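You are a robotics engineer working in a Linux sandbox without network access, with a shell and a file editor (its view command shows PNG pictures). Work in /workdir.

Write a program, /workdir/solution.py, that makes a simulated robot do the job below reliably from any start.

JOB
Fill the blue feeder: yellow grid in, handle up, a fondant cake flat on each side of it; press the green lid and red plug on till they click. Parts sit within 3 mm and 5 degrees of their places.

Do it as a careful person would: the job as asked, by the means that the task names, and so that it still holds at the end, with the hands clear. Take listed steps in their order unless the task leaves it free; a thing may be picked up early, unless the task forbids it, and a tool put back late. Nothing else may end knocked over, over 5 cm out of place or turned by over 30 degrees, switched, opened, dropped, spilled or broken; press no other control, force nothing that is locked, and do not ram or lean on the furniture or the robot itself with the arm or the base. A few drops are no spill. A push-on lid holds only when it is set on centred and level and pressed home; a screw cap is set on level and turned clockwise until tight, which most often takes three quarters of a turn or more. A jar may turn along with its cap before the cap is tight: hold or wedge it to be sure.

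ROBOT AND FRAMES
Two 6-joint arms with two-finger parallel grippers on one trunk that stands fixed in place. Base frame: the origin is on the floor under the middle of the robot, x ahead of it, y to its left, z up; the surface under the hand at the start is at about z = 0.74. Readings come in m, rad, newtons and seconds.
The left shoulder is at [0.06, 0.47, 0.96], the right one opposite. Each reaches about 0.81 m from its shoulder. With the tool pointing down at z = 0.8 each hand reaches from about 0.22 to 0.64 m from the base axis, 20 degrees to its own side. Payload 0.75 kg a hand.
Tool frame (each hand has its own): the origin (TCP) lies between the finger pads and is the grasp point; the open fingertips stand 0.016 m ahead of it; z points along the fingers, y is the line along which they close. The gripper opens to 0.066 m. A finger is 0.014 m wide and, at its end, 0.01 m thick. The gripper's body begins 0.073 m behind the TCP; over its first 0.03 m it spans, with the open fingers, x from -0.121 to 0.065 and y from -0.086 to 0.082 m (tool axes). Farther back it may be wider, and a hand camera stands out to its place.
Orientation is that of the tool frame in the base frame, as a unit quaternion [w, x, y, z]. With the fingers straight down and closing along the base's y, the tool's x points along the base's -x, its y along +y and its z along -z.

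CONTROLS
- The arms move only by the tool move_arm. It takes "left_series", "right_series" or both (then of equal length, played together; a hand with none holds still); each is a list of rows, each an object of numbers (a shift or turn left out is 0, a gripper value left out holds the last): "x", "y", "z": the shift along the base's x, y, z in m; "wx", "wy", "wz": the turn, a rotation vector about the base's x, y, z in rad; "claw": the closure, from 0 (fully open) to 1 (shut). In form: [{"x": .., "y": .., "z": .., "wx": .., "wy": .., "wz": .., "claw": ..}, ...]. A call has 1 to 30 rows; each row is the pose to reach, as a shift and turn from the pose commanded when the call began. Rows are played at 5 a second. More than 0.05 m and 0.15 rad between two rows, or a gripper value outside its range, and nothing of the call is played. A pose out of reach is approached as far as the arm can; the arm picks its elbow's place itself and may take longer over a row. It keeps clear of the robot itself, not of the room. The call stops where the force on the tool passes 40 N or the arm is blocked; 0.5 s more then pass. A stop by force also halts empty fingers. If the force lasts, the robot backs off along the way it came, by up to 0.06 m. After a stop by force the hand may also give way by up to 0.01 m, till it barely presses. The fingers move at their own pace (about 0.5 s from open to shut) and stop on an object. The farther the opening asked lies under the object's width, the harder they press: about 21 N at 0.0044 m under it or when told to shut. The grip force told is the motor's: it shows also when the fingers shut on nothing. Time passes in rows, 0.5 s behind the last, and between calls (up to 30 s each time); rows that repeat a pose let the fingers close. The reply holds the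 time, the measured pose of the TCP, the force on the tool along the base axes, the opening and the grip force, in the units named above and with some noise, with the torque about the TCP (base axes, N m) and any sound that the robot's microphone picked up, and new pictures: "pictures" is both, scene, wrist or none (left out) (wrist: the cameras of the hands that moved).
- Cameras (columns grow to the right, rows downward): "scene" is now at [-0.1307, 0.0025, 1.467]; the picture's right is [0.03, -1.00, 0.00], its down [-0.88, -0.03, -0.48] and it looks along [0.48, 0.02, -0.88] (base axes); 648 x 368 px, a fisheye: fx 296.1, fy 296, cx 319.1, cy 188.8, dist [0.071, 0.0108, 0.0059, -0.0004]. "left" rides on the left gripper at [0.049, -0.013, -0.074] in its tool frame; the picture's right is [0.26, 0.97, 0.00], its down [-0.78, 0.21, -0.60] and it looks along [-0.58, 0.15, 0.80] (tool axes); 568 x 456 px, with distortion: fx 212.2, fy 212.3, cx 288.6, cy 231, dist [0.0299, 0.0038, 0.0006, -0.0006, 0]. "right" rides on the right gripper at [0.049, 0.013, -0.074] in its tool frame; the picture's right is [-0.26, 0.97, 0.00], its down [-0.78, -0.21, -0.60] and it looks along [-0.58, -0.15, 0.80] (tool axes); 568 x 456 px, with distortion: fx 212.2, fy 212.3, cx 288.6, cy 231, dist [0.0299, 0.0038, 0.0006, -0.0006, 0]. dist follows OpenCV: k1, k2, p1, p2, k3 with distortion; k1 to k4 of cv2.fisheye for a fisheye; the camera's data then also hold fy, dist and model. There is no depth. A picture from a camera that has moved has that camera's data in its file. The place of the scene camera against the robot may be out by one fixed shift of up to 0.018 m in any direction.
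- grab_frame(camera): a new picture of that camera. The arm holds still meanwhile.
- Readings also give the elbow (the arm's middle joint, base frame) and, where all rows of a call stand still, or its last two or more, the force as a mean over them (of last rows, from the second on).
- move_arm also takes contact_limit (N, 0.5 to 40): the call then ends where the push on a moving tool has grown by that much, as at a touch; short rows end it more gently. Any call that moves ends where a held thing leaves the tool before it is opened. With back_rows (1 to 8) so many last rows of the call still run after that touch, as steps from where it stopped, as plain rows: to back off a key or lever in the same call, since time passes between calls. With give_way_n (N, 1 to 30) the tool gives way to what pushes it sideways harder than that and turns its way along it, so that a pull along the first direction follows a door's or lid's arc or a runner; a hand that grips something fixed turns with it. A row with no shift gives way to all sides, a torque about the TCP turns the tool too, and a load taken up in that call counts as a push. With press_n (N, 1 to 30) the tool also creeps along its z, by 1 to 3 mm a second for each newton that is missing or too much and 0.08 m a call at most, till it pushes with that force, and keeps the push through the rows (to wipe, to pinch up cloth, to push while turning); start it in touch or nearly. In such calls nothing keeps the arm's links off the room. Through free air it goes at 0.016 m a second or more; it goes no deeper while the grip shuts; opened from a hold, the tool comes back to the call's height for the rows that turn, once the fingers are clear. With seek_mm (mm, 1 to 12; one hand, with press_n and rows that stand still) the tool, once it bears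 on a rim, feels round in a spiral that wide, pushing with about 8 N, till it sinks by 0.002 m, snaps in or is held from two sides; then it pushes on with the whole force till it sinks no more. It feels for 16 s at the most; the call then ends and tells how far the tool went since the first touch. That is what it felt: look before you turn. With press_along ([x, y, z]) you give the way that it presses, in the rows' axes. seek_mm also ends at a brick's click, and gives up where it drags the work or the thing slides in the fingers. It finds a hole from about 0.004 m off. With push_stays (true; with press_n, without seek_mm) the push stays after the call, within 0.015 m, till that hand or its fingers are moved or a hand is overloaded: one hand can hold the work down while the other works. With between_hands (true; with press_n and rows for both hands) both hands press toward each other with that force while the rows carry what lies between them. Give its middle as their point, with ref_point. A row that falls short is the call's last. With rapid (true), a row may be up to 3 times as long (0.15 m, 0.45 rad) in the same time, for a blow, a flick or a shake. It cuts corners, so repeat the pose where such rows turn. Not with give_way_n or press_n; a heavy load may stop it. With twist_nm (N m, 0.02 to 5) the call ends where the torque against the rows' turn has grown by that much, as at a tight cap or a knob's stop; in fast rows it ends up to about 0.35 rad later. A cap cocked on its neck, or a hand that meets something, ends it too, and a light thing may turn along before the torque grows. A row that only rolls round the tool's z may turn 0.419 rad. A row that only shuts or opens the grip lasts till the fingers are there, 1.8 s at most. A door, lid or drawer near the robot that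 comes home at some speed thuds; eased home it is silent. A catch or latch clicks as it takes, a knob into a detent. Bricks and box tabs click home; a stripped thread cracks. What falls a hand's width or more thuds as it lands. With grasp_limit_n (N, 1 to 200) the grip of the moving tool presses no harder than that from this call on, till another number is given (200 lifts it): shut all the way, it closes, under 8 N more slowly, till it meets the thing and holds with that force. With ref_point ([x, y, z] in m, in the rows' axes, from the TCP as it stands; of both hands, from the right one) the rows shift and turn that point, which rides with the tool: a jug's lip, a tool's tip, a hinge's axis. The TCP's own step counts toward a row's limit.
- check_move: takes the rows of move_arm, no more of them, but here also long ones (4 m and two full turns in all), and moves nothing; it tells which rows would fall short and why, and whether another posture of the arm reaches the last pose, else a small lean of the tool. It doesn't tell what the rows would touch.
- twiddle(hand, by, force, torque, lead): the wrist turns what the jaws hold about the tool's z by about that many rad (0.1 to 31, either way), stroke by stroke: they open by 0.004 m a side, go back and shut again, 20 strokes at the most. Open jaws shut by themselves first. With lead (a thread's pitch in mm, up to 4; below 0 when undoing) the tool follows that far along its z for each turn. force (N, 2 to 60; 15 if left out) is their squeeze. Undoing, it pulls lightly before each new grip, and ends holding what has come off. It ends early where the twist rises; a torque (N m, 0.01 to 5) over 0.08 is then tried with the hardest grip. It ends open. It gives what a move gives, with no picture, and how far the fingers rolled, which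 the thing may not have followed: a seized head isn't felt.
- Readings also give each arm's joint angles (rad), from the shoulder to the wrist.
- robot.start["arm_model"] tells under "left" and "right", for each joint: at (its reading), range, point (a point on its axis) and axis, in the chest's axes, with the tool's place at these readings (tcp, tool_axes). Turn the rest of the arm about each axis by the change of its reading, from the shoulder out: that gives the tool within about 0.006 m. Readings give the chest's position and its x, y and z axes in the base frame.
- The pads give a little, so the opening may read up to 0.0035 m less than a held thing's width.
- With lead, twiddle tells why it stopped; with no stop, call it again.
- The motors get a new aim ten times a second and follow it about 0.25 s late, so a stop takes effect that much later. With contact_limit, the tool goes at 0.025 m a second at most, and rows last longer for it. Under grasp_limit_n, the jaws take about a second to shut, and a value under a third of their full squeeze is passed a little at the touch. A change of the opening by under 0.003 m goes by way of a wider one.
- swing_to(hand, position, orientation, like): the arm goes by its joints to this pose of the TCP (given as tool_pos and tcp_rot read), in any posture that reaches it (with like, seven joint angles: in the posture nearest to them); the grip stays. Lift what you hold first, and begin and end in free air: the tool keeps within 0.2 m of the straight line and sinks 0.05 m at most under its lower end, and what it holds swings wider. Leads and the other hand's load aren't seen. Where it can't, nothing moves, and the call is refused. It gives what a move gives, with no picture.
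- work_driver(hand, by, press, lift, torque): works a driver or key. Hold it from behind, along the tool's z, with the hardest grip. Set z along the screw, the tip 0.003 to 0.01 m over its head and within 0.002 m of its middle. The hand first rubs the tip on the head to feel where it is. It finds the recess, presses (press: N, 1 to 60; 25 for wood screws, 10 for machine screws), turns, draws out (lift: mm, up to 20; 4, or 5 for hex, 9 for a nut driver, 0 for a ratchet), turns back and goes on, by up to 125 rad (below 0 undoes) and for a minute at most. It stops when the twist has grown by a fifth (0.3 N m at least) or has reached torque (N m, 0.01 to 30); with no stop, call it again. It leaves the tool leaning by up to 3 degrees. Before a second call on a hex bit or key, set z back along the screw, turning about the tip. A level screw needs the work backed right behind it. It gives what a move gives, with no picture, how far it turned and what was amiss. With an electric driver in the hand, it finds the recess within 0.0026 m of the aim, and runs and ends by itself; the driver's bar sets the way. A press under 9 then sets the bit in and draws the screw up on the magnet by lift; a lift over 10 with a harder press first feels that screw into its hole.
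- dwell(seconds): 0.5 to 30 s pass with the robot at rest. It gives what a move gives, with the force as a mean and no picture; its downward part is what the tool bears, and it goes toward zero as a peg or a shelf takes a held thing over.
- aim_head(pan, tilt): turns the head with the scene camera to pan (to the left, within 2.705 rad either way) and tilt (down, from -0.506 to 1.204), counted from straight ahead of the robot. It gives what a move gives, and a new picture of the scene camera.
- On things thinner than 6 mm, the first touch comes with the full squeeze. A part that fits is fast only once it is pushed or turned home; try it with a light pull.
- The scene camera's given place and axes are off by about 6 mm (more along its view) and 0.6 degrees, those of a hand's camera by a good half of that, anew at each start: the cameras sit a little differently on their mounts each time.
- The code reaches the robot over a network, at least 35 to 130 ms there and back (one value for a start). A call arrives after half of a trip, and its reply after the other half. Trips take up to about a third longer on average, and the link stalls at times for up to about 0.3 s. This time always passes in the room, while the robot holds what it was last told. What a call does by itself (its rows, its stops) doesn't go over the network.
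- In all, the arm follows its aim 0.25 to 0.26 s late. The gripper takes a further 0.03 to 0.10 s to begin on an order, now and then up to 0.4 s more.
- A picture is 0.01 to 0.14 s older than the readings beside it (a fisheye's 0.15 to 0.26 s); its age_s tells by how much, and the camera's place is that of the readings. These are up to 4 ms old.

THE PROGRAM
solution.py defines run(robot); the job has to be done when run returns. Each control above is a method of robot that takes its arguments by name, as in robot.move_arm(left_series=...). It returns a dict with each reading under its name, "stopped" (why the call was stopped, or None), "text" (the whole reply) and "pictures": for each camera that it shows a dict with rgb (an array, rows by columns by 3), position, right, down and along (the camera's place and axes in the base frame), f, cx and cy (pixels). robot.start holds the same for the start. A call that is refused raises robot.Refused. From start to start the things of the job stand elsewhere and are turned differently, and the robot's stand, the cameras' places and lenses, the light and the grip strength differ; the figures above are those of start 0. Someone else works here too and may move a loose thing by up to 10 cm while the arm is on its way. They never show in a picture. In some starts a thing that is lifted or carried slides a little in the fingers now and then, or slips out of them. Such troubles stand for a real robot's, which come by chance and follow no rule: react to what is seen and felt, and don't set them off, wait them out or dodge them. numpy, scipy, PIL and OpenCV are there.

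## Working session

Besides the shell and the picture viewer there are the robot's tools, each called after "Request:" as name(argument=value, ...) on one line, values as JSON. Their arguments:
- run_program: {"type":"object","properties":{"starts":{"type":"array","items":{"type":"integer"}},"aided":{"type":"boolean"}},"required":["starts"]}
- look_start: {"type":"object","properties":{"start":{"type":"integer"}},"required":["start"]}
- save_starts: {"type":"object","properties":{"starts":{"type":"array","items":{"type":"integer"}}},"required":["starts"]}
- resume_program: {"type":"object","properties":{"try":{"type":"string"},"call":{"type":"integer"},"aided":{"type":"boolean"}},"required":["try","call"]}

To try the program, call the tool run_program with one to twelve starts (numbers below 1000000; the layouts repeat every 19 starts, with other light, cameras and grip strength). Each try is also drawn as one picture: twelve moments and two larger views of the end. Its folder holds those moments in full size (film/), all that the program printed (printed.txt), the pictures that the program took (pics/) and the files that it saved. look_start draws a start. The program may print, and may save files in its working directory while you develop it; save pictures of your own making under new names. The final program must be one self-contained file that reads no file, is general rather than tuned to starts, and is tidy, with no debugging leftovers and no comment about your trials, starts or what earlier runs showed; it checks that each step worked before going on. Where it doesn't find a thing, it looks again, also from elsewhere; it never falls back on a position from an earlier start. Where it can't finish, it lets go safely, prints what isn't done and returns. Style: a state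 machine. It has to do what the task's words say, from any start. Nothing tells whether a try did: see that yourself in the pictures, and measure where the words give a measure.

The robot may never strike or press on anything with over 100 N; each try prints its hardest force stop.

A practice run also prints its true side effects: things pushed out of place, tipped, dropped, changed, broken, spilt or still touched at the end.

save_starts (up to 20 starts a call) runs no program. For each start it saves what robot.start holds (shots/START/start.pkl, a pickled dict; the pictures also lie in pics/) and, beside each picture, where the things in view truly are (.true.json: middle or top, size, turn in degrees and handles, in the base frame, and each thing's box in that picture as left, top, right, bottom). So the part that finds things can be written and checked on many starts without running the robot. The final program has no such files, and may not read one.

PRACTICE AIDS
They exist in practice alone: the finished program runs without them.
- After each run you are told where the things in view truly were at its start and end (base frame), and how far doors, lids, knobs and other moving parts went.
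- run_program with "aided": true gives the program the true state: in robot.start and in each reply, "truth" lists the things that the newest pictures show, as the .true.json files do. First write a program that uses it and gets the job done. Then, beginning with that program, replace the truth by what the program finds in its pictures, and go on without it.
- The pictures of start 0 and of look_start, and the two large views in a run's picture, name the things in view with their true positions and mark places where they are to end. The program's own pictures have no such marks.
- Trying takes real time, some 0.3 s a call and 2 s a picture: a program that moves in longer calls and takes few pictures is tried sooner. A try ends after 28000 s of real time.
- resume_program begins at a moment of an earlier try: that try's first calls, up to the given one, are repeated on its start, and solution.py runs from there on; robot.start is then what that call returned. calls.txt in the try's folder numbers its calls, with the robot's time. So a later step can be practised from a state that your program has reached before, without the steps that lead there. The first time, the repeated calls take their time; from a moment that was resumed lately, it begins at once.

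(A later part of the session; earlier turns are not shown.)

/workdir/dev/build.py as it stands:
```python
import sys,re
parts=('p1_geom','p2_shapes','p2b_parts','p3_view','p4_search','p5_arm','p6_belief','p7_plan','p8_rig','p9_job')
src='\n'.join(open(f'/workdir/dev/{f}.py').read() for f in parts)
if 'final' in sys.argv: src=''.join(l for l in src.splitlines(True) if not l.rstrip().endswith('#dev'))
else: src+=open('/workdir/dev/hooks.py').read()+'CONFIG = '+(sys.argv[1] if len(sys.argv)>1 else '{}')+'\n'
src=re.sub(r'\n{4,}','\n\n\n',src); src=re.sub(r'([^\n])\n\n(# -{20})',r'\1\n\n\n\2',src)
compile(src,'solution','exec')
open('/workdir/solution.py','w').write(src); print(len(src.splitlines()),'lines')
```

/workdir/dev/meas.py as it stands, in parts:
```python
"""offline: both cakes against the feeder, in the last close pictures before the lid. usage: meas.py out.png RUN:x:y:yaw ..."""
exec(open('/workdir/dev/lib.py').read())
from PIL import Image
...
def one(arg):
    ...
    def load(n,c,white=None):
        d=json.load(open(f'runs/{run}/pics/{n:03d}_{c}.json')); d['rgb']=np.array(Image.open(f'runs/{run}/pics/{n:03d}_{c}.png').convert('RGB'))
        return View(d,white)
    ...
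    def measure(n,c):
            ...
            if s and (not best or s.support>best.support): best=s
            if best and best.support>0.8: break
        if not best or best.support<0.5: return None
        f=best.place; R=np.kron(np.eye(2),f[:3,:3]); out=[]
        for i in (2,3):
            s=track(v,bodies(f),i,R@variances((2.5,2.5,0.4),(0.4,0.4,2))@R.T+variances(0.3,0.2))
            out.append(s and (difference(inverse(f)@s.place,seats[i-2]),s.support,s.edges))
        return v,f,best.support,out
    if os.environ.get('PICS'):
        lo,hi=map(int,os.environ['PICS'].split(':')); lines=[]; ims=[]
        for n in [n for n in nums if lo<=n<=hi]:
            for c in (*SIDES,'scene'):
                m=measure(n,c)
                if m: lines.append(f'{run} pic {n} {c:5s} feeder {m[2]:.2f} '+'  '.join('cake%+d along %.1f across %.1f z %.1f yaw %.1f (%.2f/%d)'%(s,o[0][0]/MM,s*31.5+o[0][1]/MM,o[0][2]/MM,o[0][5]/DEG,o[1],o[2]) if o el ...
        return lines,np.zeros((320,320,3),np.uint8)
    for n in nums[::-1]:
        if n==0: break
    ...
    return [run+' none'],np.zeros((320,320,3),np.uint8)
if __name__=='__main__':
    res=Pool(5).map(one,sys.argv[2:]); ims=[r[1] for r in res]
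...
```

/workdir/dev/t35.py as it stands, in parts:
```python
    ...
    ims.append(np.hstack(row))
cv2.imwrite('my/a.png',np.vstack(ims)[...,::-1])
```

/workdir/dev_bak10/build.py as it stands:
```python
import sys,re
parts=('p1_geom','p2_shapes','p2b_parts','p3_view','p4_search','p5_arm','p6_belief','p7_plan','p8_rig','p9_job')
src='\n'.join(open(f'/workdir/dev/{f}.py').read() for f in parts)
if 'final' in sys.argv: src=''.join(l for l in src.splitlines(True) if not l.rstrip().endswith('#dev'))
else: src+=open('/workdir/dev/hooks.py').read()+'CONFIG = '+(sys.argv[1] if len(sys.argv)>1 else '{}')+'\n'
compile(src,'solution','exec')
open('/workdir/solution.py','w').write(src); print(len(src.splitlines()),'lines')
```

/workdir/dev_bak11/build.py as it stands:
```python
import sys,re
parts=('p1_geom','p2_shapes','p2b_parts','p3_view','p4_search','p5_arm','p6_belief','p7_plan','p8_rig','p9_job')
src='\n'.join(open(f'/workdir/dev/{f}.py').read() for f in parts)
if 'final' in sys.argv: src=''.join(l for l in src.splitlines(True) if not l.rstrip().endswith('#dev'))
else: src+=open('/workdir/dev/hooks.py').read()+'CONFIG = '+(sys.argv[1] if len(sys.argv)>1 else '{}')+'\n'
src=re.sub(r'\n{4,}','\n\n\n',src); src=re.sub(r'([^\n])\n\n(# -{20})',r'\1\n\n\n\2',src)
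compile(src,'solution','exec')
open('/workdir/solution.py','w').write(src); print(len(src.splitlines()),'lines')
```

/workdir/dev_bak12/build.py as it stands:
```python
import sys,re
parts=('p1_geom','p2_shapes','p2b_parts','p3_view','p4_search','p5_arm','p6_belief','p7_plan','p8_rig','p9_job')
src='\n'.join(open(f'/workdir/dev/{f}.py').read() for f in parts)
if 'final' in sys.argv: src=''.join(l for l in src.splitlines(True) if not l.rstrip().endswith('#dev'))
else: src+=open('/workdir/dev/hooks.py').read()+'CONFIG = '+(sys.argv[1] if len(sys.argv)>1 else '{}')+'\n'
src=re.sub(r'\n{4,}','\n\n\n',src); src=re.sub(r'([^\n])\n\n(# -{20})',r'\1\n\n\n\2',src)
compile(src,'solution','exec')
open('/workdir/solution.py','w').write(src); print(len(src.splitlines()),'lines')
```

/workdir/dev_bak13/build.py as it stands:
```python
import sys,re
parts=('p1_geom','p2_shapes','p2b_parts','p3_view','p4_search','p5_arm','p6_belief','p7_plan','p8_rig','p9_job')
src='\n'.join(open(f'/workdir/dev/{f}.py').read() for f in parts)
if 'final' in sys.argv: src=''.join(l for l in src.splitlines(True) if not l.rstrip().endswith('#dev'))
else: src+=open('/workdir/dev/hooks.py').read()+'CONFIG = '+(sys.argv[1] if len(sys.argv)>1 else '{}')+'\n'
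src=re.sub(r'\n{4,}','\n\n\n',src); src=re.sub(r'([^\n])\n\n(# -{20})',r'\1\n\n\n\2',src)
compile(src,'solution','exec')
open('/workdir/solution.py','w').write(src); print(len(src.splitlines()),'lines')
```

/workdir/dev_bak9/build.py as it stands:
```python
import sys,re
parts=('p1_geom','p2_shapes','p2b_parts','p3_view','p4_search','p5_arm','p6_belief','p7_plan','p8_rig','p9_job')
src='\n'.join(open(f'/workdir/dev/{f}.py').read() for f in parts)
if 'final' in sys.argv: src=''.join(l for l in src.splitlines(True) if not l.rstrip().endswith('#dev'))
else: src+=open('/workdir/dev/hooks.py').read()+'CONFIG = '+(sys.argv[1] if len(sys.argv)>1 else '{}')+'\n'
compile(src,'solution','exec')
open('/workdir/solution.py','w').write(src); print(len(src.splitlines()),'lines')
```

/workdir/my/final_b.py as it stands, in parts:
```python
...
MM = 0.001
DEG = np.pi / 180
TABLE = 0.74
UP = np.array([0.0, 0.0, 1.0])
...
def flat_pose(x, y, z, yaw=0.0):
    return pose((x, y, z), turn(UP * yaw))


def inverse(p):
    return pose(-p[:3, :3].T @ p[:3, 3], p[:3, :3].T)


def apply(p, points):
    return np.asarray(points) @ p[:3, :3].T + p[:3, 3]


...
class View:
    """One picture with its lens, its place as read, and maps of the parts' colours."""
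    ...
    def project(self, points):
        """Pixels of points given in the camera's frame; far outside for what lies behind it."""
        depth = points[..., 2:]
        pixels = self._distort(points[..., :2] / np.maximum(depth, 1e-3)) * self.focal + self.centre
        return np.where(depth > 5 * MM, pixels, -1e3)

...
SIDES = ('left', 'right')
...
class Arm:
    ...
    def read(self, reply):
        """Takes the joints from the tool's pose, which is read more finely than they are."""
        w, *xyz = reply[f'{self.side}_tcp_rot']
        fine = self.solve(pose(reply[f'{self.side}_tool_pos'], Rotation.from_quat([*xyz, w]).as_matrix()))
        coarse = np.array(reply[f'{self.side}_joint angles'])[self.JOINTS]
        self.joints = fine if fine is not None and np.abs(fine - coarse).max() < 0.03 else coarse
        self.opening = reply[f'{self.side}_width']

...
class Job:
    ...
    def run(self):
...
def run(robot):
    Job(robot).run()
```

```bash
cd /workdir; cmp solution.py my/final_b.py && echo same; sed -n 520,905p solution.py
```

```text
same
    x, y = np.meshgrid(*(centre + np.arange(-half, half + 1) * CELL for centre in SEARCH_CENTRE))
    pixels = view.project(apply(inverse(camera), np.stack([x, y, np.full_like(x, floor + height)], -1)))
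    own = view.sample(view.maps[shape.colour], pixels) * view.inside(pixels)
    if cream:
        tone = view.sample(view.light + 1.5 * view.cream, pixels)
        level = np.median(tone[own > 0.9]) if (own > 0.9).any() else 0
        coarse = np.clip((np.where(own > 0.9, tone, level) - level) * 200 + 128, 0, 255).astype(np.uint8)
        relief = tone - level - (cv2.medianBlur(coarse, 61).astype(np.float32) - 128) / 200
        evidence = np.where(own > 0.9, np.clip(relief, -0.05, 0.3), -0.05).astype(np.float32)
    else:
        evidence = own.astype(np.float32)
    length, width = (2 * int(size / CELL) + 1 for size in (shape.half_length, shape.half_width))
    best, best_yaw = np.zeros_like(evidence), np.zeros_like(evidence)
    for degrees in range(0, 180, 180 if shape.colour == 'red' else 6):
        rotation = cv2.getRotationMatrix2D((half, half), degrees, 1)
        scores = rectangle_scores(cv2.warpAffine(evidence, rotation, x.shape), length, width, cream)
        scores = cv2.warpAffine(scores, rotation, x.shape, flags=cv2.INTER_LINEAR | cv2.WARP_INVERSE_MAP)
        best_yaw[scores > best] = degrees * DEG
        best = np.maximum(best, scores)
    best *= (x > SEARCH_XS[0]) & (x < SEARCH_XS[1]) & (y > SEARCH_YS[0]) & (y < SEARCH_YS[1])
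    places = []
    while len(places) < count and best.max() > (0.04 if cream else 0.25):
        at = np.unravel_index(best.argmax(), best.shape)
        places.append(flat_pose(x[at], y[at], floor, best_yaw[at]))
        best[np.hypot(x - x[at], y - y[at]) < 2 * shape.half_width] = 0
    return places


# ------------------------------------------------------------------ arms

SIDES = ('left', 'right')
PAD = pose((3.6 * MM, 0, 9.5 * MM))  # the hand's frame, between the pads 6 mm behind the fingertips, in the tool's
FINGERTIPS = np.array([(-7, 0, 6), (7, 0, 6)]) * MM  # the corners of a fingertip, in the hand's frame
PLAY = np.array([3.0, 16.0, 9.0, 4.0, 6.0, 4.0]) * 1e-3  # how far friction lets each joint trail its command
STIFFNESS = np.array([225.0, 165.0, 285.0, 60.0, 150.0, 15.0])  # N m a rad
BACKLASH = np.array([1.0, 1.5, 2.0, 4.0, 5.0, 4.0]) * 1e-3  # how far each joint may be from its reading after a move
DRIFT = np.array([1.5, 2.5, 3.0, 4.0, 4.0, 4.0]) * 1e-3  # how far that may change over a rad of travel
WAIST, SHOULDER = np.eye(6)[:2]
STRAIGHT = 0.2  # the reading of a straight elbow
OPEN = 0.066


def other(side):
    return SIDES[side == 'left']


def nominal_mount(side):
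    sign = 1 if side == 'left' else -1
    axes = np.c_[[0.26 * sign, 0.97, 0], [-0.78, 0.21 * sign, -0.6], [-0.58, 0.15 * sign, 0.8]]
    return inverse(PAD) @ pose((0.049, -0.013 * sign, -0.074), orthonormal(axes))


def calibrate_mount(view, side, opening):
    """The hand camera's pose in the hand's frame, from the outlines of the open fingers. None if they don't show."""
    points, tangents, outward = [], [], []
    for sign in (-1, 1):
        inner = opening / MM / 2 + 0.35
        lines = (((5, inner + 1.7, 5.7), (0.266, 0.253, -1), np.linspace(3, 24, 12), (1, 1, 0)),
                 ((0, inner, 5.7), (1, 0, 0), np.linspace(-2.4, 2.4, 6), (0, -1, 1)),
                 ((-5, inner, 5.7), (-0.266, 0.057, -1), np.linspace(3, 36, 12), (-1, -1, 0)))
        for start, direction, steps, out in lines:
            for step in steps:
                points.append((start + step * np.array(direction)) * [1, sign, 1] * MM)
                tangents.append(np.array(direction) * [1, sign, 1])
                outward.append(np.array(out) * [1, sign, 1])
    points, tangents, outward = map(np.array, (points, tangents, outward))
    place = prior = inverse(nominal_mount(side))
    for reach in (26, 24, 16, 8, 4, 2):
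        pixels = view.project(apply(place, points))
        normals = unit(view.project(apply(place, points + tangents * 1e-4)) - pixels)[:, ::-1] * [1, -1]
        normals *= np.sign((normals * (view.project(apply(place, points + outward * 1e-4)) - pixels)).sum(1))[:, None]
        offsets, weights, _ = find_edges(view, 'black', pixels, normals, np.full(len(points), OUTLINE), reach)
        place, _, _, misses = fit_pose(view, place, prior, variances(6, 0.3), points,
                                       pixels + normals * offsets[:, None], normals, weights * 3, reach)
    return inverse(place) if ((weights > 0.5) & (np.abs(misses) < 0.7)).sum() > 0.75 * len(points) else None


class Arm:
    """One arm's kinematics and its latest readings."""

    JOINTS = [0, 1, 3, 4, 5, 6]

    def __init__(self, side, start):
        model = start['arm_model'][side]
        chest = pose(start['chest position'], orthonormal(np.array(start['chest axes']).T))
        self.side = side
        self.rest = np.array(model['at'])[self.JOINTS]
        self.limits = np.array(model['range'])[self.JOINTS]
        self.points = apply(chest, model['point'])[self.JOINTS]
        self.axes = unit(np.array(model['axis'])[self.JOINTS] @ chest[:3, :3].T)
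        self.tool = chest @ pose(model['tcp'], orthonormal(np.array(model['tool_axes']).T))
        self.shoulder = self.points[1]
        self.play = np.zeros(6)  # how far the command is ahead of the readings
        self.ways = np.zeros(6)  # which way each joint was last driven
        self.read(start)

    def read(self, reply):
        """Takes the joints from the tool's pose, which is read more finely than they are."""
        w, *xyz = reply[f'{self.side}_tcp_rot']
        fine = self.solve(pose(reply[f'{self.side}_tool_pos'], Rotation.from_quat([*xyz, w]).as_matrix()))
        coarse = np.array(reply[f'{self.side}_joint angles'])[self.JOINTS]
        self.joints = fine if fine is not None and np.abs(fine - coarse).max() < 0.03 else coarse
        self.opening = reply[f'{self.side}_width']

    def forward(self, joints):
        rotation, shift = np.eye(3), np.zeros(3)
        for axis, point, change in zip(self.axes, self.points, joints - self.rest):
            step = turn(axis * change)
            shift, rotation = shift + rotation @ (point - step @ point), rotation @ step
        return pose(shift, rotation) @ self.tool

    def slopes(self, place):
        """How a pose that rides on the hand shifts and turns with each joint, one column a joint."""
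        mount = inverse(self.forward(self.joints)) @ place
        return np.array([difference(self.forward(self.joints + step) @ mount, place) / 1e-5
                         for step in np.eye(6) * 1e-5]).T

    def elbow(self, joints):
        waist, lift = self.axes[:2] * (joints - self.rest)[:2, None]
        return self.shoulder + turn(waist) @ turn(lift) @ (self.points[2] - self.shoulder)

    def wrist(self, tool):
        return apply(tool @ inverse(self.tool), self.points[4])

    def solve(self, tool):
        """The joints for a pose of the tool, elbow up and wrist bent down; None beyond the arm's length."""
        waist, lift, bend, twist, pitch, roll = self.axes
        upper, fore = self.points[2] - self.shoulder, self.points[4] - self.points[2]
        goal = self.wrist(tool) - self.shoulder
        cosine = (goal @ goal - upper @ upper - fore @ fore) / (2 * np.linalg.norm(upper) * np.linalg.norm(fore))
        if abs(cosine) > 0.995:
            return None
        change = np.zeros(6)
        change[0] = angle_about(waist, upper + fore, goal)
        change[2] = np.arccos(cosine) - angle_about(bend, upper, fore)
        change[1] = angle_about(lift, upper + turn(bend * change[2]) @ fore, turn(-waist * change[0]) @ goal)
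        arm = turn(waist * change[0]) @ turn(lift * change[1]) @ turn(bend * change[2])
        remaining = arm.T @ tool[:3, :3] @ self.tool[:3, :3].T
        change[4] = np.arccos(np.clip(twist @ remaining @ roll, -1, 1)) - angle_about(pitch, twist, roll)
        change[3] = angle_about(twist, turn(pitch * change[4]) @ roll, remaining @ roll)
        remaining = turn(-pitch * change[4]) @ turn(-twist * change[3]) @ remaining
        change[5] = angle_about(roll, pitch, remaining @ pitch)
        return wrapped(self.rest + change)


# ------------------------------------------------------------------ belief

def leans(angles, directions):
    return [angle * DEG * turn(UP * way * DEG)[0] for angle in angles for way in range(0, 360, 360 // directions)]


FAINT, FAIR, CLEAR = 0.35, 0.5, 0.72  # how much of a part's outline a picture bears out
SURPRISING = 30  # the squared distance of a sighting from what is believed, in spreads
LARGE_PARTS = (FEEDER, GRID, LID)
LEANS = {
    'yellow': [np.zeros(3), *leans((13, 27), 4)],
    'green': [np.zeros(3), *leans((13, 27), 4)],
    'cream': [np.zeros(3), *leans((14, 28), 4), *leans((45,), 2)],  # only a grip tells a cake's side from its top
    'red': [np.zeros(3), *leans((30,), 4), *leans((53, 90), 12), *leans((180,), 1)],
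}


class Belief:
    """A Kalman estimate of the arms' reading errors, the scene camera's pose and the parts' poses.

    A part's pose is kept relative to its parent: the table (None), a hand or another part.
    """

    def __init__(self, arms):
        self.arms = arms
        self.mounts = {side: nominal_mount(side) for side in SIDES}
        self.parents, self.lost, self.ruled_out = {}, set(), []
        self.values, self.blocks = {}, {}
        names = [side + kind for side in SIDES for kind in (' joints', ' pad')] + ['scene', *SHAPES]
        for index, name in enumerate(names):
            self.blocks[name] = slice(6 * index, 6 * index + 6)
        self.cov = np.zeros((6 * len(names), 6 * len(names)))
        for side in SIDES:
            self._reset(side + ' joints', np.zeros(6), np.diag((np.array([1, 1.2, 1.2, 3, 2, 2.5]) * DEG) ** 2))
            self._reset(side + ' pad', PAD, variances(3.5, 0.5))

    def _reset(self, name, value, spread):
        block = self.blocks[name]
        self.cov[block, :] = self.cov[:, block] = 0
        self.cov[block, block], self.values[name] = spread, value

    def loosen(self, name, spread):
        self.cov[self.blocks[name], self.blocks[name]] += spread

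    def set_scene_camera(self, read_pose):
        self._reset('scene', read_pose, variances(10, 0.7))

    def set_mount(self, side, mount):
        self.mounts[side] = mount
        self._reset(side + ' pad', PAD, variances(1.2, 0.5))

    def doubt_arm(self, side, spreads):
        self.loosen(side + ' joints', np.diag(spreads ** 2))

    def put(self, name, place, parent, spread):
        """Starts a part afresh at that pose in the base frame."""
        self.parents[name] = parent
        self.lost.discard(name)
        self._reset(name, inverse(self.place(parent)) @ place, spread)

    def root(self, name):
        """The part that this one sits in or on, in the end; itself if it is loose."""
        return self.root(self.parents[name]) if self.parents.get(name) in SHAPES else name

    def lose(self, name):
        self.lost.add(self.root(name))

    def rule_out(self, name):
        """Notes that a part isn't where it was believed to be."""
        self.ruled_out.append((SHAPES[name].colour, self.place(name)[:3, 3]))
        self.lose(name)

    def known(self):
        return [name for name in self.parents if self.root(name) not in self.lost]

    def held_by(self, side):
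        return [name for name in self.known() if self.parents[name] == side]

    def place(self, name, values=None):
        """The pose of a part or a hand in the base frame."""
        values = values or self.values
        if name is None:
            return np.eye(4)
        if name in SIDES:
            return self.arms[name].forward(self.arms[name].joints + values[name + ' joints']) @ values[name + ' pad']
        return self.place(self.parents[name], values) @ values[name]

    def camera(self, name, values=None):
        return (values or self.values)['scene'] if name == 'scene' else self.place(name, values) @ self.mounts[name]

    def joints_for(self, side, hand):
        """The readings at which the hand truly has that pose, or None."""
        joints = self.arms[side].solve(hand @ inverse(self.values[side + ' pad']))
        return None if joints is None else joints - self.values[side + ' joints']

    def hand_at(self, side, joints):
        return self.arms[side].forward(joints + self.values[side + ' joints']) @ self.values[side + ' pad']

    def _chain(self, name):
        if name is None or name == 'scene':
            return [name] if name else []
        return [name + ' joints', name + ' pad'] if name in SIDES else [name] + self._chain(self.parents[name])

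    @staticmethod
    def _stepped(value, step):
        return value + step if value.ndim == 1 else nudged(value, step)

    def relative(self, camera, name):
        """A part's pose in a camera's frame, and how it changes with the whole estimate."""
        def seen(values):
            return inverse(self.camera(camera, values)) @ self.place(name, values)

        here, slopes = seen(self.values), np.zeros((6, len(self.cov)))
        for key in set(self._chain(camera)) ^ set(self._chain(name)):
            for index, step in enumerate(np.eye(6) * 1e-5):
                moved = seen({**self.values, key: self._stepped(self.values[key], step)})
                slopes[:, self.blocks[key].start + index] = difference(moved, here) / 1e-5
        return here, slopes

    def leeway(self, name):
        """How far a part, and what it sits on, may have been moved or have slid unnoticed, as a covariance."""
        spread = np.zeros_like(self.cov)
        for key in set(self._chain(name)) & set(SHAPES):
            parent, block = self.parents[key], self.blocks[key]
            spread[block, block] = (variances((7, 7, 0), (0, 0, 5)) if parent is None else
                                    variances((3, 0.3, 3), (1, 5, 2)) if parent in SIDES else variances(1, 1))
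        return spread

    @staticmethod
    def _as_measurement(name, sighting):
        """Rows that turn a pose's error into independent measures, the sighting's error in them, and their noise."""
        scale = np.r_[np.ones(3), np.full(3, 20.0)]
        strengths, directions = np.linalg.eigh(sighting.information * np.outer(scale, scale))
        roots, directions = np.sqrt(strengths[strengths > 1e3]), directions[:, strengths > 1e3]
        rows, roughness = (directions * roots).T / scale, 0.4 if name in CAKES else 0.08
        noise = np.eye(len(roots)) + rows @ variances(roughness, roughness) @ rows.T
        return rows, directions.T @ (sighting.pull * scale) / roots, noise

    def surprise(self, camera, name, sighting):
        rows, offset, noise = self._as_measurement(name, sighting)
        here, slopes = self.relative(camera, name)
        miss, slopes = rows @ difference(here, sighting.place) + offset, rows @ slopes
        return miss @ np.linalg.solve(slopes @ self.cov @ slopes.T + noise, miss)

    def fuse(self, camera, name, sighting, first=True):
        """Takes a sighting in. A surprise is put down to the part having moved, unless it has just been seen."""
        if self.surprise(camera, name, sighting) > SURPRISING:
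            leeway = self.leeway(name) * first
            self.cov += leeway
            self.cov += leeway * np.clip(self.surprise(camera, name, sighting) / 2 - 3, 0, 30)
            for side in set(SIDES) & {camera, self.parents[name]}:
                self.doubt_arm(side, DRIFT * (0.5 if first else 1.5))
        rows, offset, noise = self._as_measurement(name, sighting)
        start, step = dict(self.values), np.zeros(len(self.cov))
        for _ in range(3):
            here, slopes = self.relative(camera, name)
            slopes = rows @ slopes
            gain = self.cov @ slopes.T @ np.linalg.inv(slopes @ self.cov @ slopes.T + noise)
            step = gain @ (slopes @ step - rows @ difference(here, sighting.place) - offset)
            self.values = {key: self._stepped(value, step[self.blocks[key]]) for key, value in start.items()}
        self.cov -= gain @ slopes @ self.cov
        self.cov = (self.cov + self.cov.T) / 2

    def bodies(self, camera):
        """The names of the known parts; and their shapes and poses, then the platform's, in a camera's frame."""
        to_camera, names = inverse(self.camera(camera)), self.known()
        shapes = [CAKE_IN_SHADE if name in CAKES and self.parents[name] == FEEDER else SHAPES[name] for name in names]
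        places = [to_camera @ self.place(name) for name in names]
        return names, [*zip(shapes, places), (PLATFORM, to_camera)]

    def sight(self, camera, view, name, thorough=False, least=FAIR):
        """Looks for a part where it is believed to be, then ever farther round there. Returns a sighting or None."""
        names, bodies = self.bodies(camera)
        index, slopes = names.index(name), self.relative(camera, name)[1]
        narrow = slopes @ self.cov @ slopes.T + variances(0.7, 0.4)
        wide = narrow + slopes @ self.leeway(name) @ slopes.T
        shape, expected = bodies[index]
        searches = [(expected, narrow), (expected, wide)][:1 if least < FAIR else 2]
        if thorough:
            wide = wide + variances(4, 1) * (camera in SIDES and camera != self.parents[name])
            scale = np.r_[np.ones(3), np.full(3, 0.05)]
            sizes, directions = np.linalg.eigh(wide * np.outer(scale, scale))
            searches += [(nudged(expected, directions[:, k] / scale * np.sqrt(sizes[k]) * far), wide)
                         for far in (2, -2, 4, -4) for k in (5, 4, 3)]
        best, to_beat = None, least
        for count, (start, spread) in enumerate(searches):
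            bodies[index] = shape, start
            sighting, handicap = track(view, bodies, index, spread), (0, 0.04, 0.12)[min(count, 2)]
            if sighting and sighting.edges > 25 and sighting.support - handicap > to_beat:
                best, to_beat = sighting, sighting.support - handicap
            if best and best.support > (0.75 if count else 0.9):
                break
        return best

    def sure_sight(self, camera, view, name, thorough, first):
        """Like sight, but passes over a poor match that is also a surprise, and a mere glimpse of a large part."""
        def clear(found):
            return found is not None and found.support > CLEAR

        def glimpse(found):
            return name in LARGE_PARTS and found.edges < 60

        sighting, onlooker = self.sight(camera, view, name, thorough), camera in SIDES and not self.held_by(camera)
        if onlooker and name in LARGE_PARTS and not thorough and not clear(sighting):
            second = self.sight(camera, view, name, True)
            sighting = second if clear(second) and not glimpse(second) else sighting
        if sighting is None or (first and glimpse(sighting)):
            return None
        return sighting if clear(sighting) or self.surprise(camera, name, sighting) < SURPRISING else None

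    def observe(self, views, names):
        """Brings the parts up to date from the cameras' views, in their order. Returns those that no camera saw.

        Doubtful sightings count only where there are no better ones to be had.
        """
        unseen = list(names)
        for round_ in range(4):
            pairs = sorted(itertools.product(views, unseen), key=lambda pair: self.parents[pair[1]] != pair[0])
            for camera, name in pairs:
                if round_ < 2:
                    sighting = self.sure_sight(camera, views[camera], name, round_ == 1, name in unseen)
                else:
                    sighting = self.sight(camera, views[camera], name, least=FAIR if round_ == 2 else FAINT)
                if sighting:
                    self.fuse(camera, name, sighting, name in unseen)
                    unseen = [rest for rest in unseen if rest != name]
        return unseen

    def _saved(self):
        return dict(self.values), dict(self.parents), set(self.lost), self.cov.copy()

    def _restore(self, saved):
        self.values, self.parents, self.lost, self.cov = (item.copy() for item in saved)

    def _is_twin(self, camera, name, place):
        """Whether that camera sees another part of the same shape, which is known, just there."""
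        eye, middle = self.camera(camera)[:3, 3], UP * SHAPES[name].height / 2
        line = unit(apply(place, middle) - eye)
        return any(np.linalg.norm(np.cross(line, apply(self.place(twin), middle) - eye)) < 0.025
                   for twin in self.known() if twin != name and SHAPES[twin] is SHAPES[name])
```

```bash
cd /workdir; python3 - <<'E'
s=open('dev/meas.py').read()
a=s.index("    if os.environ.get('PICS'):"); b=s.index("if __name__")
s=s[:a]+'''    n=[n for n in nums if n-1 in nums][-1]
    ms={c:measure(n,c) for c in (*SIDES,'scene')}; lines=[]
    for k,s in enumerate((-1,1)):
        got=[(c,m[3][k]) for c,m in ms.items() if m and m[3][k] and m[3][k][1]>0.45]
        lines.append(f'{run[-4:]} pic {n} cake{s:+d}: '+' | '.join('%s %.1f %.1f z%.1f %.1f° (%d)'%(c[0],o[0][0]/MM,s*31.5+o[0][1]/MM,o[0][2]/MM,o[0][5]/DEG,o[2]) for c,o in got))
    ok=[m for c,m in ms.items() if m and c!='scene']
    if not ok: return lines,np.zeros((320,320,3),np.uint8)
    v,f=max(ok,key=lambda m:min(o[1]*o[2] if o else 0 for o in m[3]))[:2]
    raw=cv2.resize((255*(v.rgb/255)**.8).astype(np.uint8),None,fx=4,fy=4,interpolation=cv2.INTER_CUBIC); p=v.project(apply(f,UP*0.04))*4
    h=int(4*212*0.115/np.linalg.norm(apply(f,UP*0.04)))
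    im=cv2.resize(cv2.getRectSubPix(raw,(2*h,2*h),tuple(map(float,p))),(320,320),interpolation=cv2.INTER_AREA)
    cv2.putText(im,f'{run[-4:]} pic {n}',(4,16),0,0.55,(255,255,0),2)
    return lines,im
'''+s[b:].replace('Pool(5)','Pool(2)')
open('dev/meas.py','w').write(s)
E
export OMP_NUM_THREADS=1 OPENBLAS_NUM_THREADS=1
time python3 dev/meas.py my/m065.png 065_start1020:0.367:0.04:-89 065_start1021:0.431:0.05:-95 065_start1022:0.376:-0.094:-100 065_start1023:0.471:0.066:-72 065_start1024:0.386:-0.044:-84 065_start1025:0.527:0.041:-90 065_start1026:0.339:0.066:-94 065_start1027:0.477:0.053:-94 065_start1028:0.498:-0.001:-91 065_start1029:0.376:-0.104:-90; ls runs/065_start1029/pics | grep png | tr '\n' ' ' | cut -c1-1200
```

```text
1020 pic 185 cake-1: l 0.1 -30.9 z-0.0 0.3° (47) | r -0.6 -32.6 z0.1 0.3° (53) | s 0.1 -31.0 z0.0 0.3° (60)
1020 pic 185 cake+1: l 0.2 30.0 z-0.3 0.7° (60) | r -0.6 30.0 z0.1 0.8° (56) | s -0.2 31.6 z0.0 0.4° (61)
1021 pic 170 cake-1: l -1.2 -32.6 z-0.0 0.1° (61) | s -0.2 -33.9 z-0.1 -0.0° (35)
1021 pic 170 cake+1: l 0.6 31.2 z0.3 0.3° (90) | r -0.6 31.8 z0.0 0.1° (76) | s -0.5 30.9 z-0.0 0.3° (48)
1022 pic 192 cake-1: l 0.1 -32.1 z-0.3 0.3° (40) | r 0.3 -31.8 z0.0 0.2° (47) | s 0.8 -33.7 z-0.1 -0.1° (60)
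1022 pic 192 cake+1: l -0.4 30.4 z-0.2 -0.1° (60) | r -0.3 31.9 z0.0 0.2° (56) | s 0.8 31.9 z0.0 0.0° (50)
1023 pic 176 cake-1: l -1.9 -30.7 z-0.3 -0.6° (64) | r -2.6 -30.6 z0.2 -0.3° (73) | s -0.6 -33.0 z-0.1 0.0° (46)
1023 pic 176 cake+1: l 0.2 30.7 z0.5 -0.1° (79) | r -1.6 31.9 z0.2 -0.2° (74) | s 1.2 31.7 z0.0 0.1° (50)
1024 pic 152 cake-1: l 0.7 -31.9 z0.2 0.8° (90) | r 0.0 -32.3 z-0.1 0.4° (52) | s 0.7 -33.6 z-0.1 0.1° (47)
1024 pic 152 cake+1: l -0.5 31.4 z0.4 0.0° (90) | r -1.2 31.8 z0.1 -0.1° (75) | s -0.3 32.9 z0.0 -0.4° (50)
1025 pic 162 cake-1: l -1.4 -30.5 z-0.1 -0.5° (48) | r -0.4 -31.7 z0.0 -0.5° (45) | s 0.0 -31.8 z-0.0 -0.1° (56)
1025 pic 162 cake+1: l -1.6 31.2 z-0.0 -0.2° (56) | r -0.5 30.8 z-0.0 -0.3° (48) | s 0.4 32.4 z0.0 0.1° (52)
1026 pic 163 cake-1: l 0.4 -31.9 z0.3 -0.1° (54) | r 0.1 -31.5 z0.0 -0.1° (76) | s -0.3 -33.8 z-0.1 0.0° (38)
1026 pic 163 cake+1: l -0.0 30.9 z-0.3 0.1° (55) | r -1.9 31.6 z0.1 -0.0° (50) | s -0.7 32.0 z0.0 0.2° (23)
1027 pic 167 cake-1: l 0.9 -31.1 z0.2 0.2° (88) | r -0.5 -31.0 z0.1 -0.0° (71) | s -0.4 -33.3 z-0.1 -0.0° (47)
1027 pic 167 cake+1: l -0.7 31.4 z0.5 -0.6° (90) | r -1.6 31.7 z0.1 -0.9° (47) | s -1.0 30.7 z-0.0 -0.1° (51)
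1028 pic 198 cake-1: l -1.4 -32.0 z0.0 -0.6° (31) | r -1.6 -32.6 z0.0 -0.3° (64) | s -0.7 -32.6 z-0.0 -0.1° (59)
1028 pic 198 cake+1: l 0.1 30.4 z-0.2 -0.1° (51) | r -1.0 32.1 z0.1 -0.4° (75) | s 0.1 31.5 z0.0 0.0° (56)
1029 pic 222 cake-1: l -0.6 -31.0 z-0.1 -0.2° (53) | r -0.1 -31.3 z0.1 0.3° (75) | s 0.8 -30.4 z0.0 -0.1° (46)
1029 pic 222 cake+1: l -0.2 31.4 z-0.2 0.1° (63) | r -0.1 31.9 z-0.0 0.4° (50) | s 1.0 31.9 z0.0 -0.4° (47)
000_left.png 000_right.png 000_scene.png 006_scene.png 012_left.png 021_right.png 024_right.png 035_right.png 039_right.png 040_right.png 040_scene.png 047_left.png 047_right.png 047_scene.png 055_left.png 055_right.png 055_scene.png 057_left.png 057_right.png 057_scene.png 060_left.png 060_right.png 060_scene.png 077_left.png 077_right.png 077_scene.png 080_right.png 082_left.png 082_right.png 082_scene.png 087_left.png 087_right.png 087_scene.png 092_left.png 092_right.png 092_scene.png 106_left.png 106_right.png 106_scene.png 108_right.png 111_left.png 111_right.png 111_scene.png 113_left.png 113_right.png 113_scene.png 123_left.png 123_right.png 123_scene.png 129_left.png 129_right.png 129_scene.png 131_left.png 131_right.png 131_scene.png 134_left.png 134_right.png 134_scene.png 139_left.png 141_left.png 148_left.png 151_left.png 157_left.png 157_right.png 157_scene.png 160_left.png 160_right.png 160_scene.png 164_left.png 164_right.png 164_scene.png 177_left.png 177_right.png 177_scene.png 179_left.png 179_right.png 179_scene.png 182_left.png 182_right.png 182_scene.png 186_left.png 189_left.png 194_left.png 197_left.png 199_left.png 199_right.png 199_scene.png 202_left.png 2
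real	0m13.854s
user	0m20.633s
sys	0m0.704s
```

View /workdir/my/m065.png

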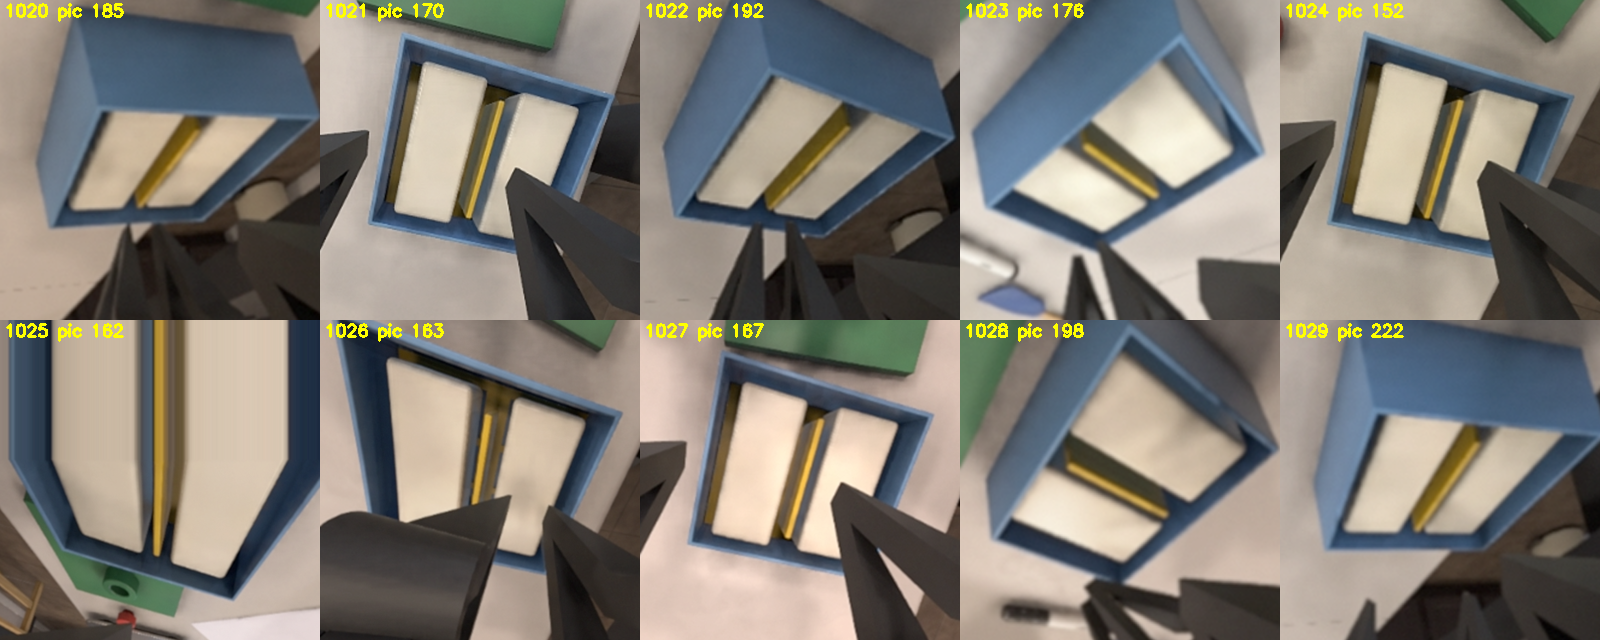

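```bash
cd /workdir; python3 - <<'E'
exec(open('/workdir/dev/lib.py').read())
from PIL import Image
run='065_start1029'; F=flat_pose(0.38,-0.107,TABLE,-90*DEG)
def load(n,c):
    d=json.load(open(f'runs/{run}/pics/{n:03d}_{c}.json')); d['rgb']=np.array(Image.open(f'runs/{run}/pics/{n:03d}_{c}.png').convert('RGB'))
    return View(d)
ims=[]
for n in (57,60,77,87,92,106,113,123,129,131):
    v=load(n,'left'); f=inverse(v.read_pose)@F
    raw=cv2.resize((255*(v.rgb/255)**.8).astype(np.uint8),None,fx=4,fy=4,interpolation=cv2.INTER_CUBIC); p=v.project(apply(f,UP*0.05))*4
    h=int(4*212*0.12/np.linalg.norm(apply(f,UP*0.04)))
    im=cv2.resize(cv2.getRectSubPix(raw,(2*h,2*h),tuple(map(float,p))),(360,360),interpolation=cv2.INTER_AREA)[::-1,::-1].copy()
    cv2.putText(im,f'pic {n}',(4,16),0,0.55,(255,255,0),2); ims.append(im)
cv2.imwrite('my/a.png',np.vstack([np.hstack(ims[:5]),np.hstack(ims[5:])])[...,::-1])
E
sed -n 38,128p runs/065_start1029/calls.txt | tr '\n' ';' | sed 's/ s move_arm//g'; grep -c "caught" runs/*/printed.txt | grep -v ":0"
```

```text
38 108.6;39 109.4;40 110.3;41 111.1;42 111.9;43 116.7;44 117.5;45 121.5;46 122.3;47 123.2;48 126.7;49 127.5;50 128.3;51 129.1;52 129.9;53 130.9;54 131.7;55 132.5;56 133.3;57 134.2;58 135.0;59 135.8;60 136.6;61 137.4;62 138.2;63 147.1;64 147.9;65 150.7;66 151.5;67 159.4;68 164.0;69 166.2;70 167.0;71 172.4;72 173.2;73 174.1;74 175.0;75 175.9;76 179.9;77 180.8;78 181.7;79 182.7;80 183.5;81 184.4;82 185.3;83 186.1;84 186.9;85 187.9;86 188.7;87 189.5;88 190.3;89 195.1;90 195.9;91 201.3;92 202.1;93 205.0;94 206.5;95 208.7;96 209.5;97 210.3;98 211.1;99 212.0;100 212.9;101 213.7;102 214.6;103 215.4;104 216.2;105 218.4;106 219.2;107 220.1;108 220.9;109 221.8;110 222.6;111 227.1;112 227.9;113 230.7;114 233.7;115 234.5;116 240.3;117 247.2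;118 253.8;119 254.6;120 256.5;121 257.4;122 258.5;123 259.3;124 260.1;125 260.9;126 261.8;127 262.6;128 264.4;runs/018_start34/printed.txt:3
runs/021_start44/printed.txt:2
runs/022_start75/printed.txt:1
runs/024_start67/printed.txt:1
runs/029_start86/printed.txt:1
runs/041_start231/printed.txt:1
runs/065_start1029/printed.txt:2
```

View /workdir/my/a.png

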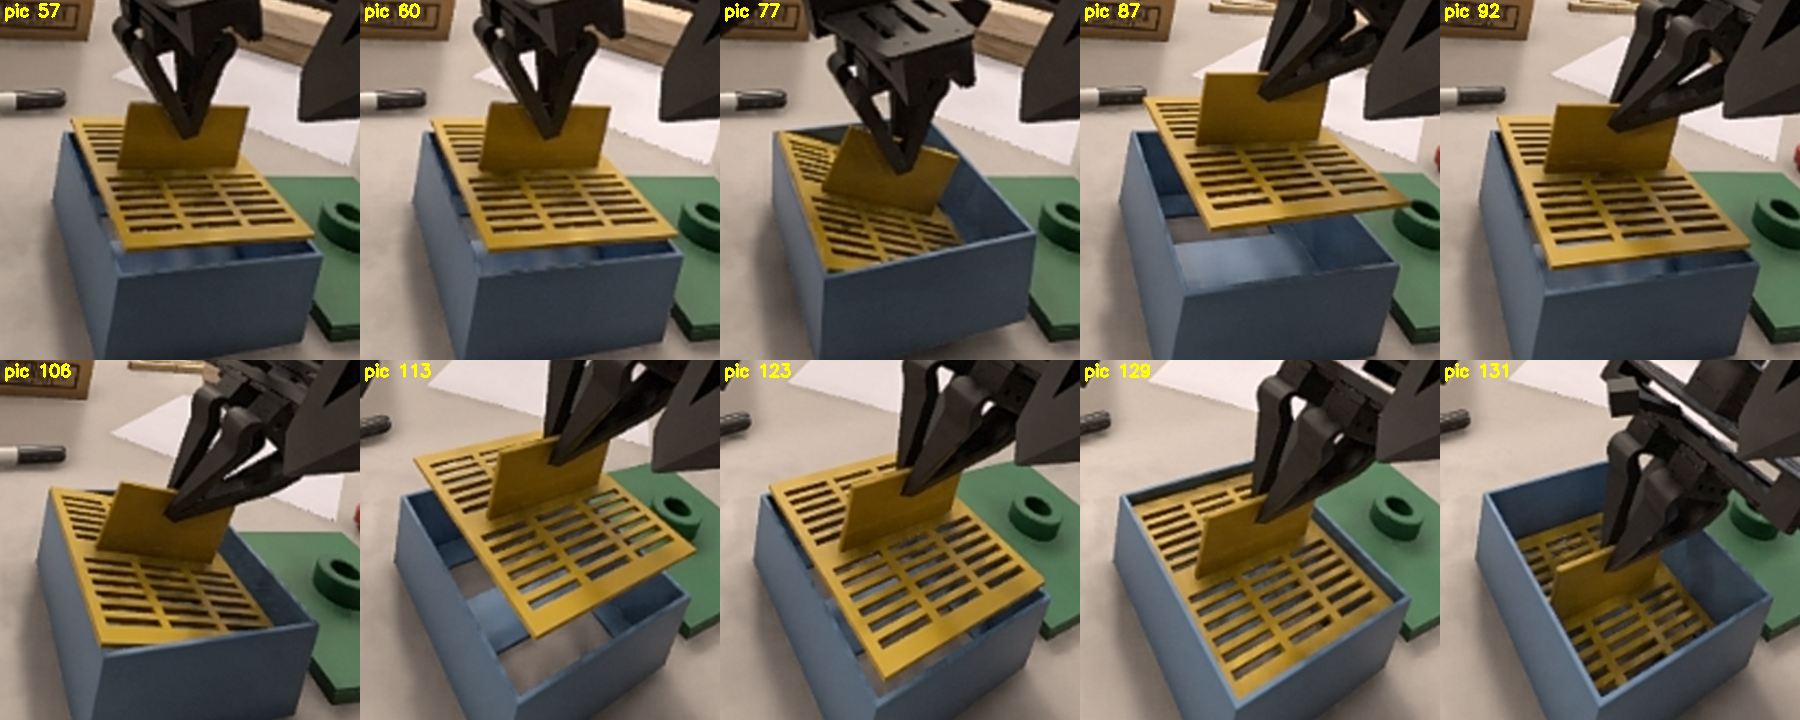

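```bash
cd /workdir; python3 dev/build.py "{'todo':['grid']}"
```

```text
2234 lines
```

Request:
run_program(starts=[1029], aided=true)

```text
start 1029: the program ran to its end; ended at 115 s after 57 calls; force stops 0; side effects: none; picture: runs/066_start1029/film.png
truly, at the start (base frame, m): fondant feeder middle [0.383, -0.11, 0.767], turned -90.0 degrees; bee grid middle [0.432, 0.067, 0.762], turned 0.0 degrees; fondant cake middle [0.394, 0.173, 0.759], turned 2.0 degrees; fondant cake middle [0.4, 0.311, 0.759], turned -171.0 degrees; feeder lid middle [0.382, -0.25, 0.754], turned -93.0 degrees; vent plug middle [0.46, -0.363, 0.751], turned -169.0 degrees; marker pen middle [0.58, -0.02, 0.749], turned -82.0 degrees; silicone spatula middle [0.61, 0.21, 0.746], turned -86.0 degrees; kitchen scale middle [0.39, -0.485, 0.749], turned -90.0 degrees; kitchen scale tare button middle [0.314, -0.54, 0.759], slid to -0.0 (shut 0.0, open 0.002); top wax paper sheet middle [0.664, -0.343, 0.741]; middle wax paper sheet middle [0.663, -0.345, 0.741]
truly, at the end (base frame, m): fondant feeder middle [0.385, -0.113, 0.767], turned -89.0 degrees; bee grid middle [0.385, -0.113, 0.767], turned -89.0 degrees; fondant cake middle [0.394, 0.173, 0.759], turned 2.0 degrees; fondant cake middle [0.4, 0.311, 0.759], turned -171.0 degrees; feeder lid middle [0.382, -0.25, 0.754], turned -93.0 degrees; vent plug middle [0.46, -0.363, 0.751], turned -169.0 degrees; kitchen scale tare button middle [0.314, -0.54, 0.759], slid to -0.0 (shut 0.0, open 0.002); kitchen scale middle [0.39, -0.485, 0.749], turned -90.0 degrees; wire bow middle [0.598, 0.55, 0.75], turned -90.0 degrees; bottom wax paper sheet middle [0.662, -0.347, 0.74]; middle wax paper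 sheet middle [0.663, -0.345, 0.741]; top wax paper sheet middle [0.664, -0.343, 0.741]
truly, parts that move: kitchen scale tare button slides from 0 (shut) to 2 (open) mm: -0 at the start, -0 to -0 on the way, -0 at the end; opened carton left flap turns from 0 (shut) to 150 (open) degrees: -0 at the start, -0 to -0 on the way, -0 at the end; opened carton front flap turns from 0 (shut) to 150 (open) degrees: -0 at the start, -0 to -0 on the way, -0 at the end
The feeder is filled and shut.
t 114.8  grid [-0.1 0.8 0.5 -0.1 0.3 0.2] TRUE 0.0 0.0 z767 yaw0 feeder [385, -113, 767]
```

```bash
cd /workdir; cp my/final_b.py solution.py; cut -c1-220 runs/066_start1029/trace.txt | tail -70
```

```text
  0 mount left True
  0 mount right True
  0 == survey 
  4 known ['feeder', 'lid', 'grid', 'first cake', 'second cake', 'plug']
  4 == choose 
  4 plan grid left 16.1 tilt 30 skew 0 seating 0
  4 == approach grid
  8    see l:grid 0.98/384/2
  8 == reach grid
 10    see l:grid 0.98/435/0
 18    steer 1.0/31 1.4/25 1.1/21 0.8/15 0.4/12 0.6/8 0.8/5 1.3/3 0.6/-1 [-0.4 0.7 -1.0 -0.3 0.3 0.0]
 19    see l:grid 0.91/378/1
 19    grip error [-0.6 0.4 -1.5 -0.3 0.3 0.2]
 19 == grasp grid
 20    width 0.0027
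 22    see l:grid 0.93/380/0
 22    in hand [-1.6 -0.1 -1.1 0.1 -0.3 -0.2]
 22 == carry grid
 24    see r:feed 0.76/285/3  s:feed 0.82/219/2  l:feed 0.90/43/2
 28    see l:grid 0.95/363/0  r:grid 0.89/184/1  r:feed 0.94/218/2  s:grid 0.63/80/3  s:feed 0.89/84/0  l:feed 0.89/62/2
 28    offset [-1.2 -4.1 71.1 -2.1 1.0 -0.4] in hand [-1.6 -0.1 -1.0 0.1 -0.3 -0.2] TRUE -0.0 -4.0 z837 yaw0 feeder [383, -110, 767]
 28 == align grid
 41    steer 5.5/8 1.1/9 2.7/2 1.4/4 1.9/1 3.3/7 2.8/7 1.2/6 2.2/5 1.3/-0 0.4/3 0.3/-2 [0.0 -0.1 -2.4 -0.3 -0.7 -0.2]
 42    see l:grid 0.94/381/0  r:grid 0.79/160/2  r:feed 0.96/168/2  s:grid 0.66/95/1  s:feed 0.88/71/0  l:feed 0.88/70/5
 42    offset [-0.1 -0.5 53.3 0.7 -0.3 -0.2] in hand [-1.6 -0.1 -1.0 0.2 -0.3 -0.2] TRUE -0.0 -1.0 z819 yaw0 feeder [383, -110, 767]
 42 == lower grid
 46    steer 0.8/13 0.4/11 0.8/7 0.7/3 0.9/1 [-0.5 0.3 1.1 -0.3 -0.7 -0.0]
 47    see l:grid 0.93/317/1  r:grid 0.77/115/1  r:feed 0.90/219/2  s:grid 0.88/71/1  s:feed 0.94/109/2  l:feed 0.87/199/7
 47    offset [-0.4 -0.9 41.0 0.9 -0.3 -0.0] in hand [-1.8 -0.0 -1.0 0.2 -0.3 -0.2] TRUE -0.0 -1.0 z807 yaw0 feeder [383, -110, 767]
 49    see l:grid 0.83/202/0  r:grid 0.74/58/1  r:feed 0.94/259/5  s:grid 0.56/38/1  s:feed 0.87/148/0  l:feed 0.85/152/1
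 49    offset [-1.0 -0.6 3.0 0.8 -0.8 -0.2] in hand [-1.6 -0.0 -1.1 0.2 -0.3 -0.2] TRUE -1.0 -1.0 z769 yaw0 feeder [385, -113, 767]
 51    see l:grid 0.79/192/0  r:grid 0.86/66/0  r:feed 0.93/264/1  s:grid 0.69/28/0  s:feed 0.90/150/1  l:feed 0.87/135/2
 51    offset [-0.5 0.7 0.5 -0.3 0.2 0.0] in hand [-1.4 0.0 -1.2 0.3 -0.2 -0.2] TRUE 0.0 0.0 z766 yaw0 feeder [385, -113, 767]
 51 == release grid
 53 == check grid
 54    see r:feed 0.98/280/4  r:grid 0.89/81/1  s:feed 0.80/156/0  s:grid 0.73/48/0  l:feed 0.90/203/3  l:grid 0.92/319/1
 54 FINAL offset grid [-0.1 0.8 0.5 -0.1 0.3 0.2] TRUE 0.0 0.0 z767 yaw0 feeder [385, -113, 767]
 54 == choose grid
 54 == finish grid
```

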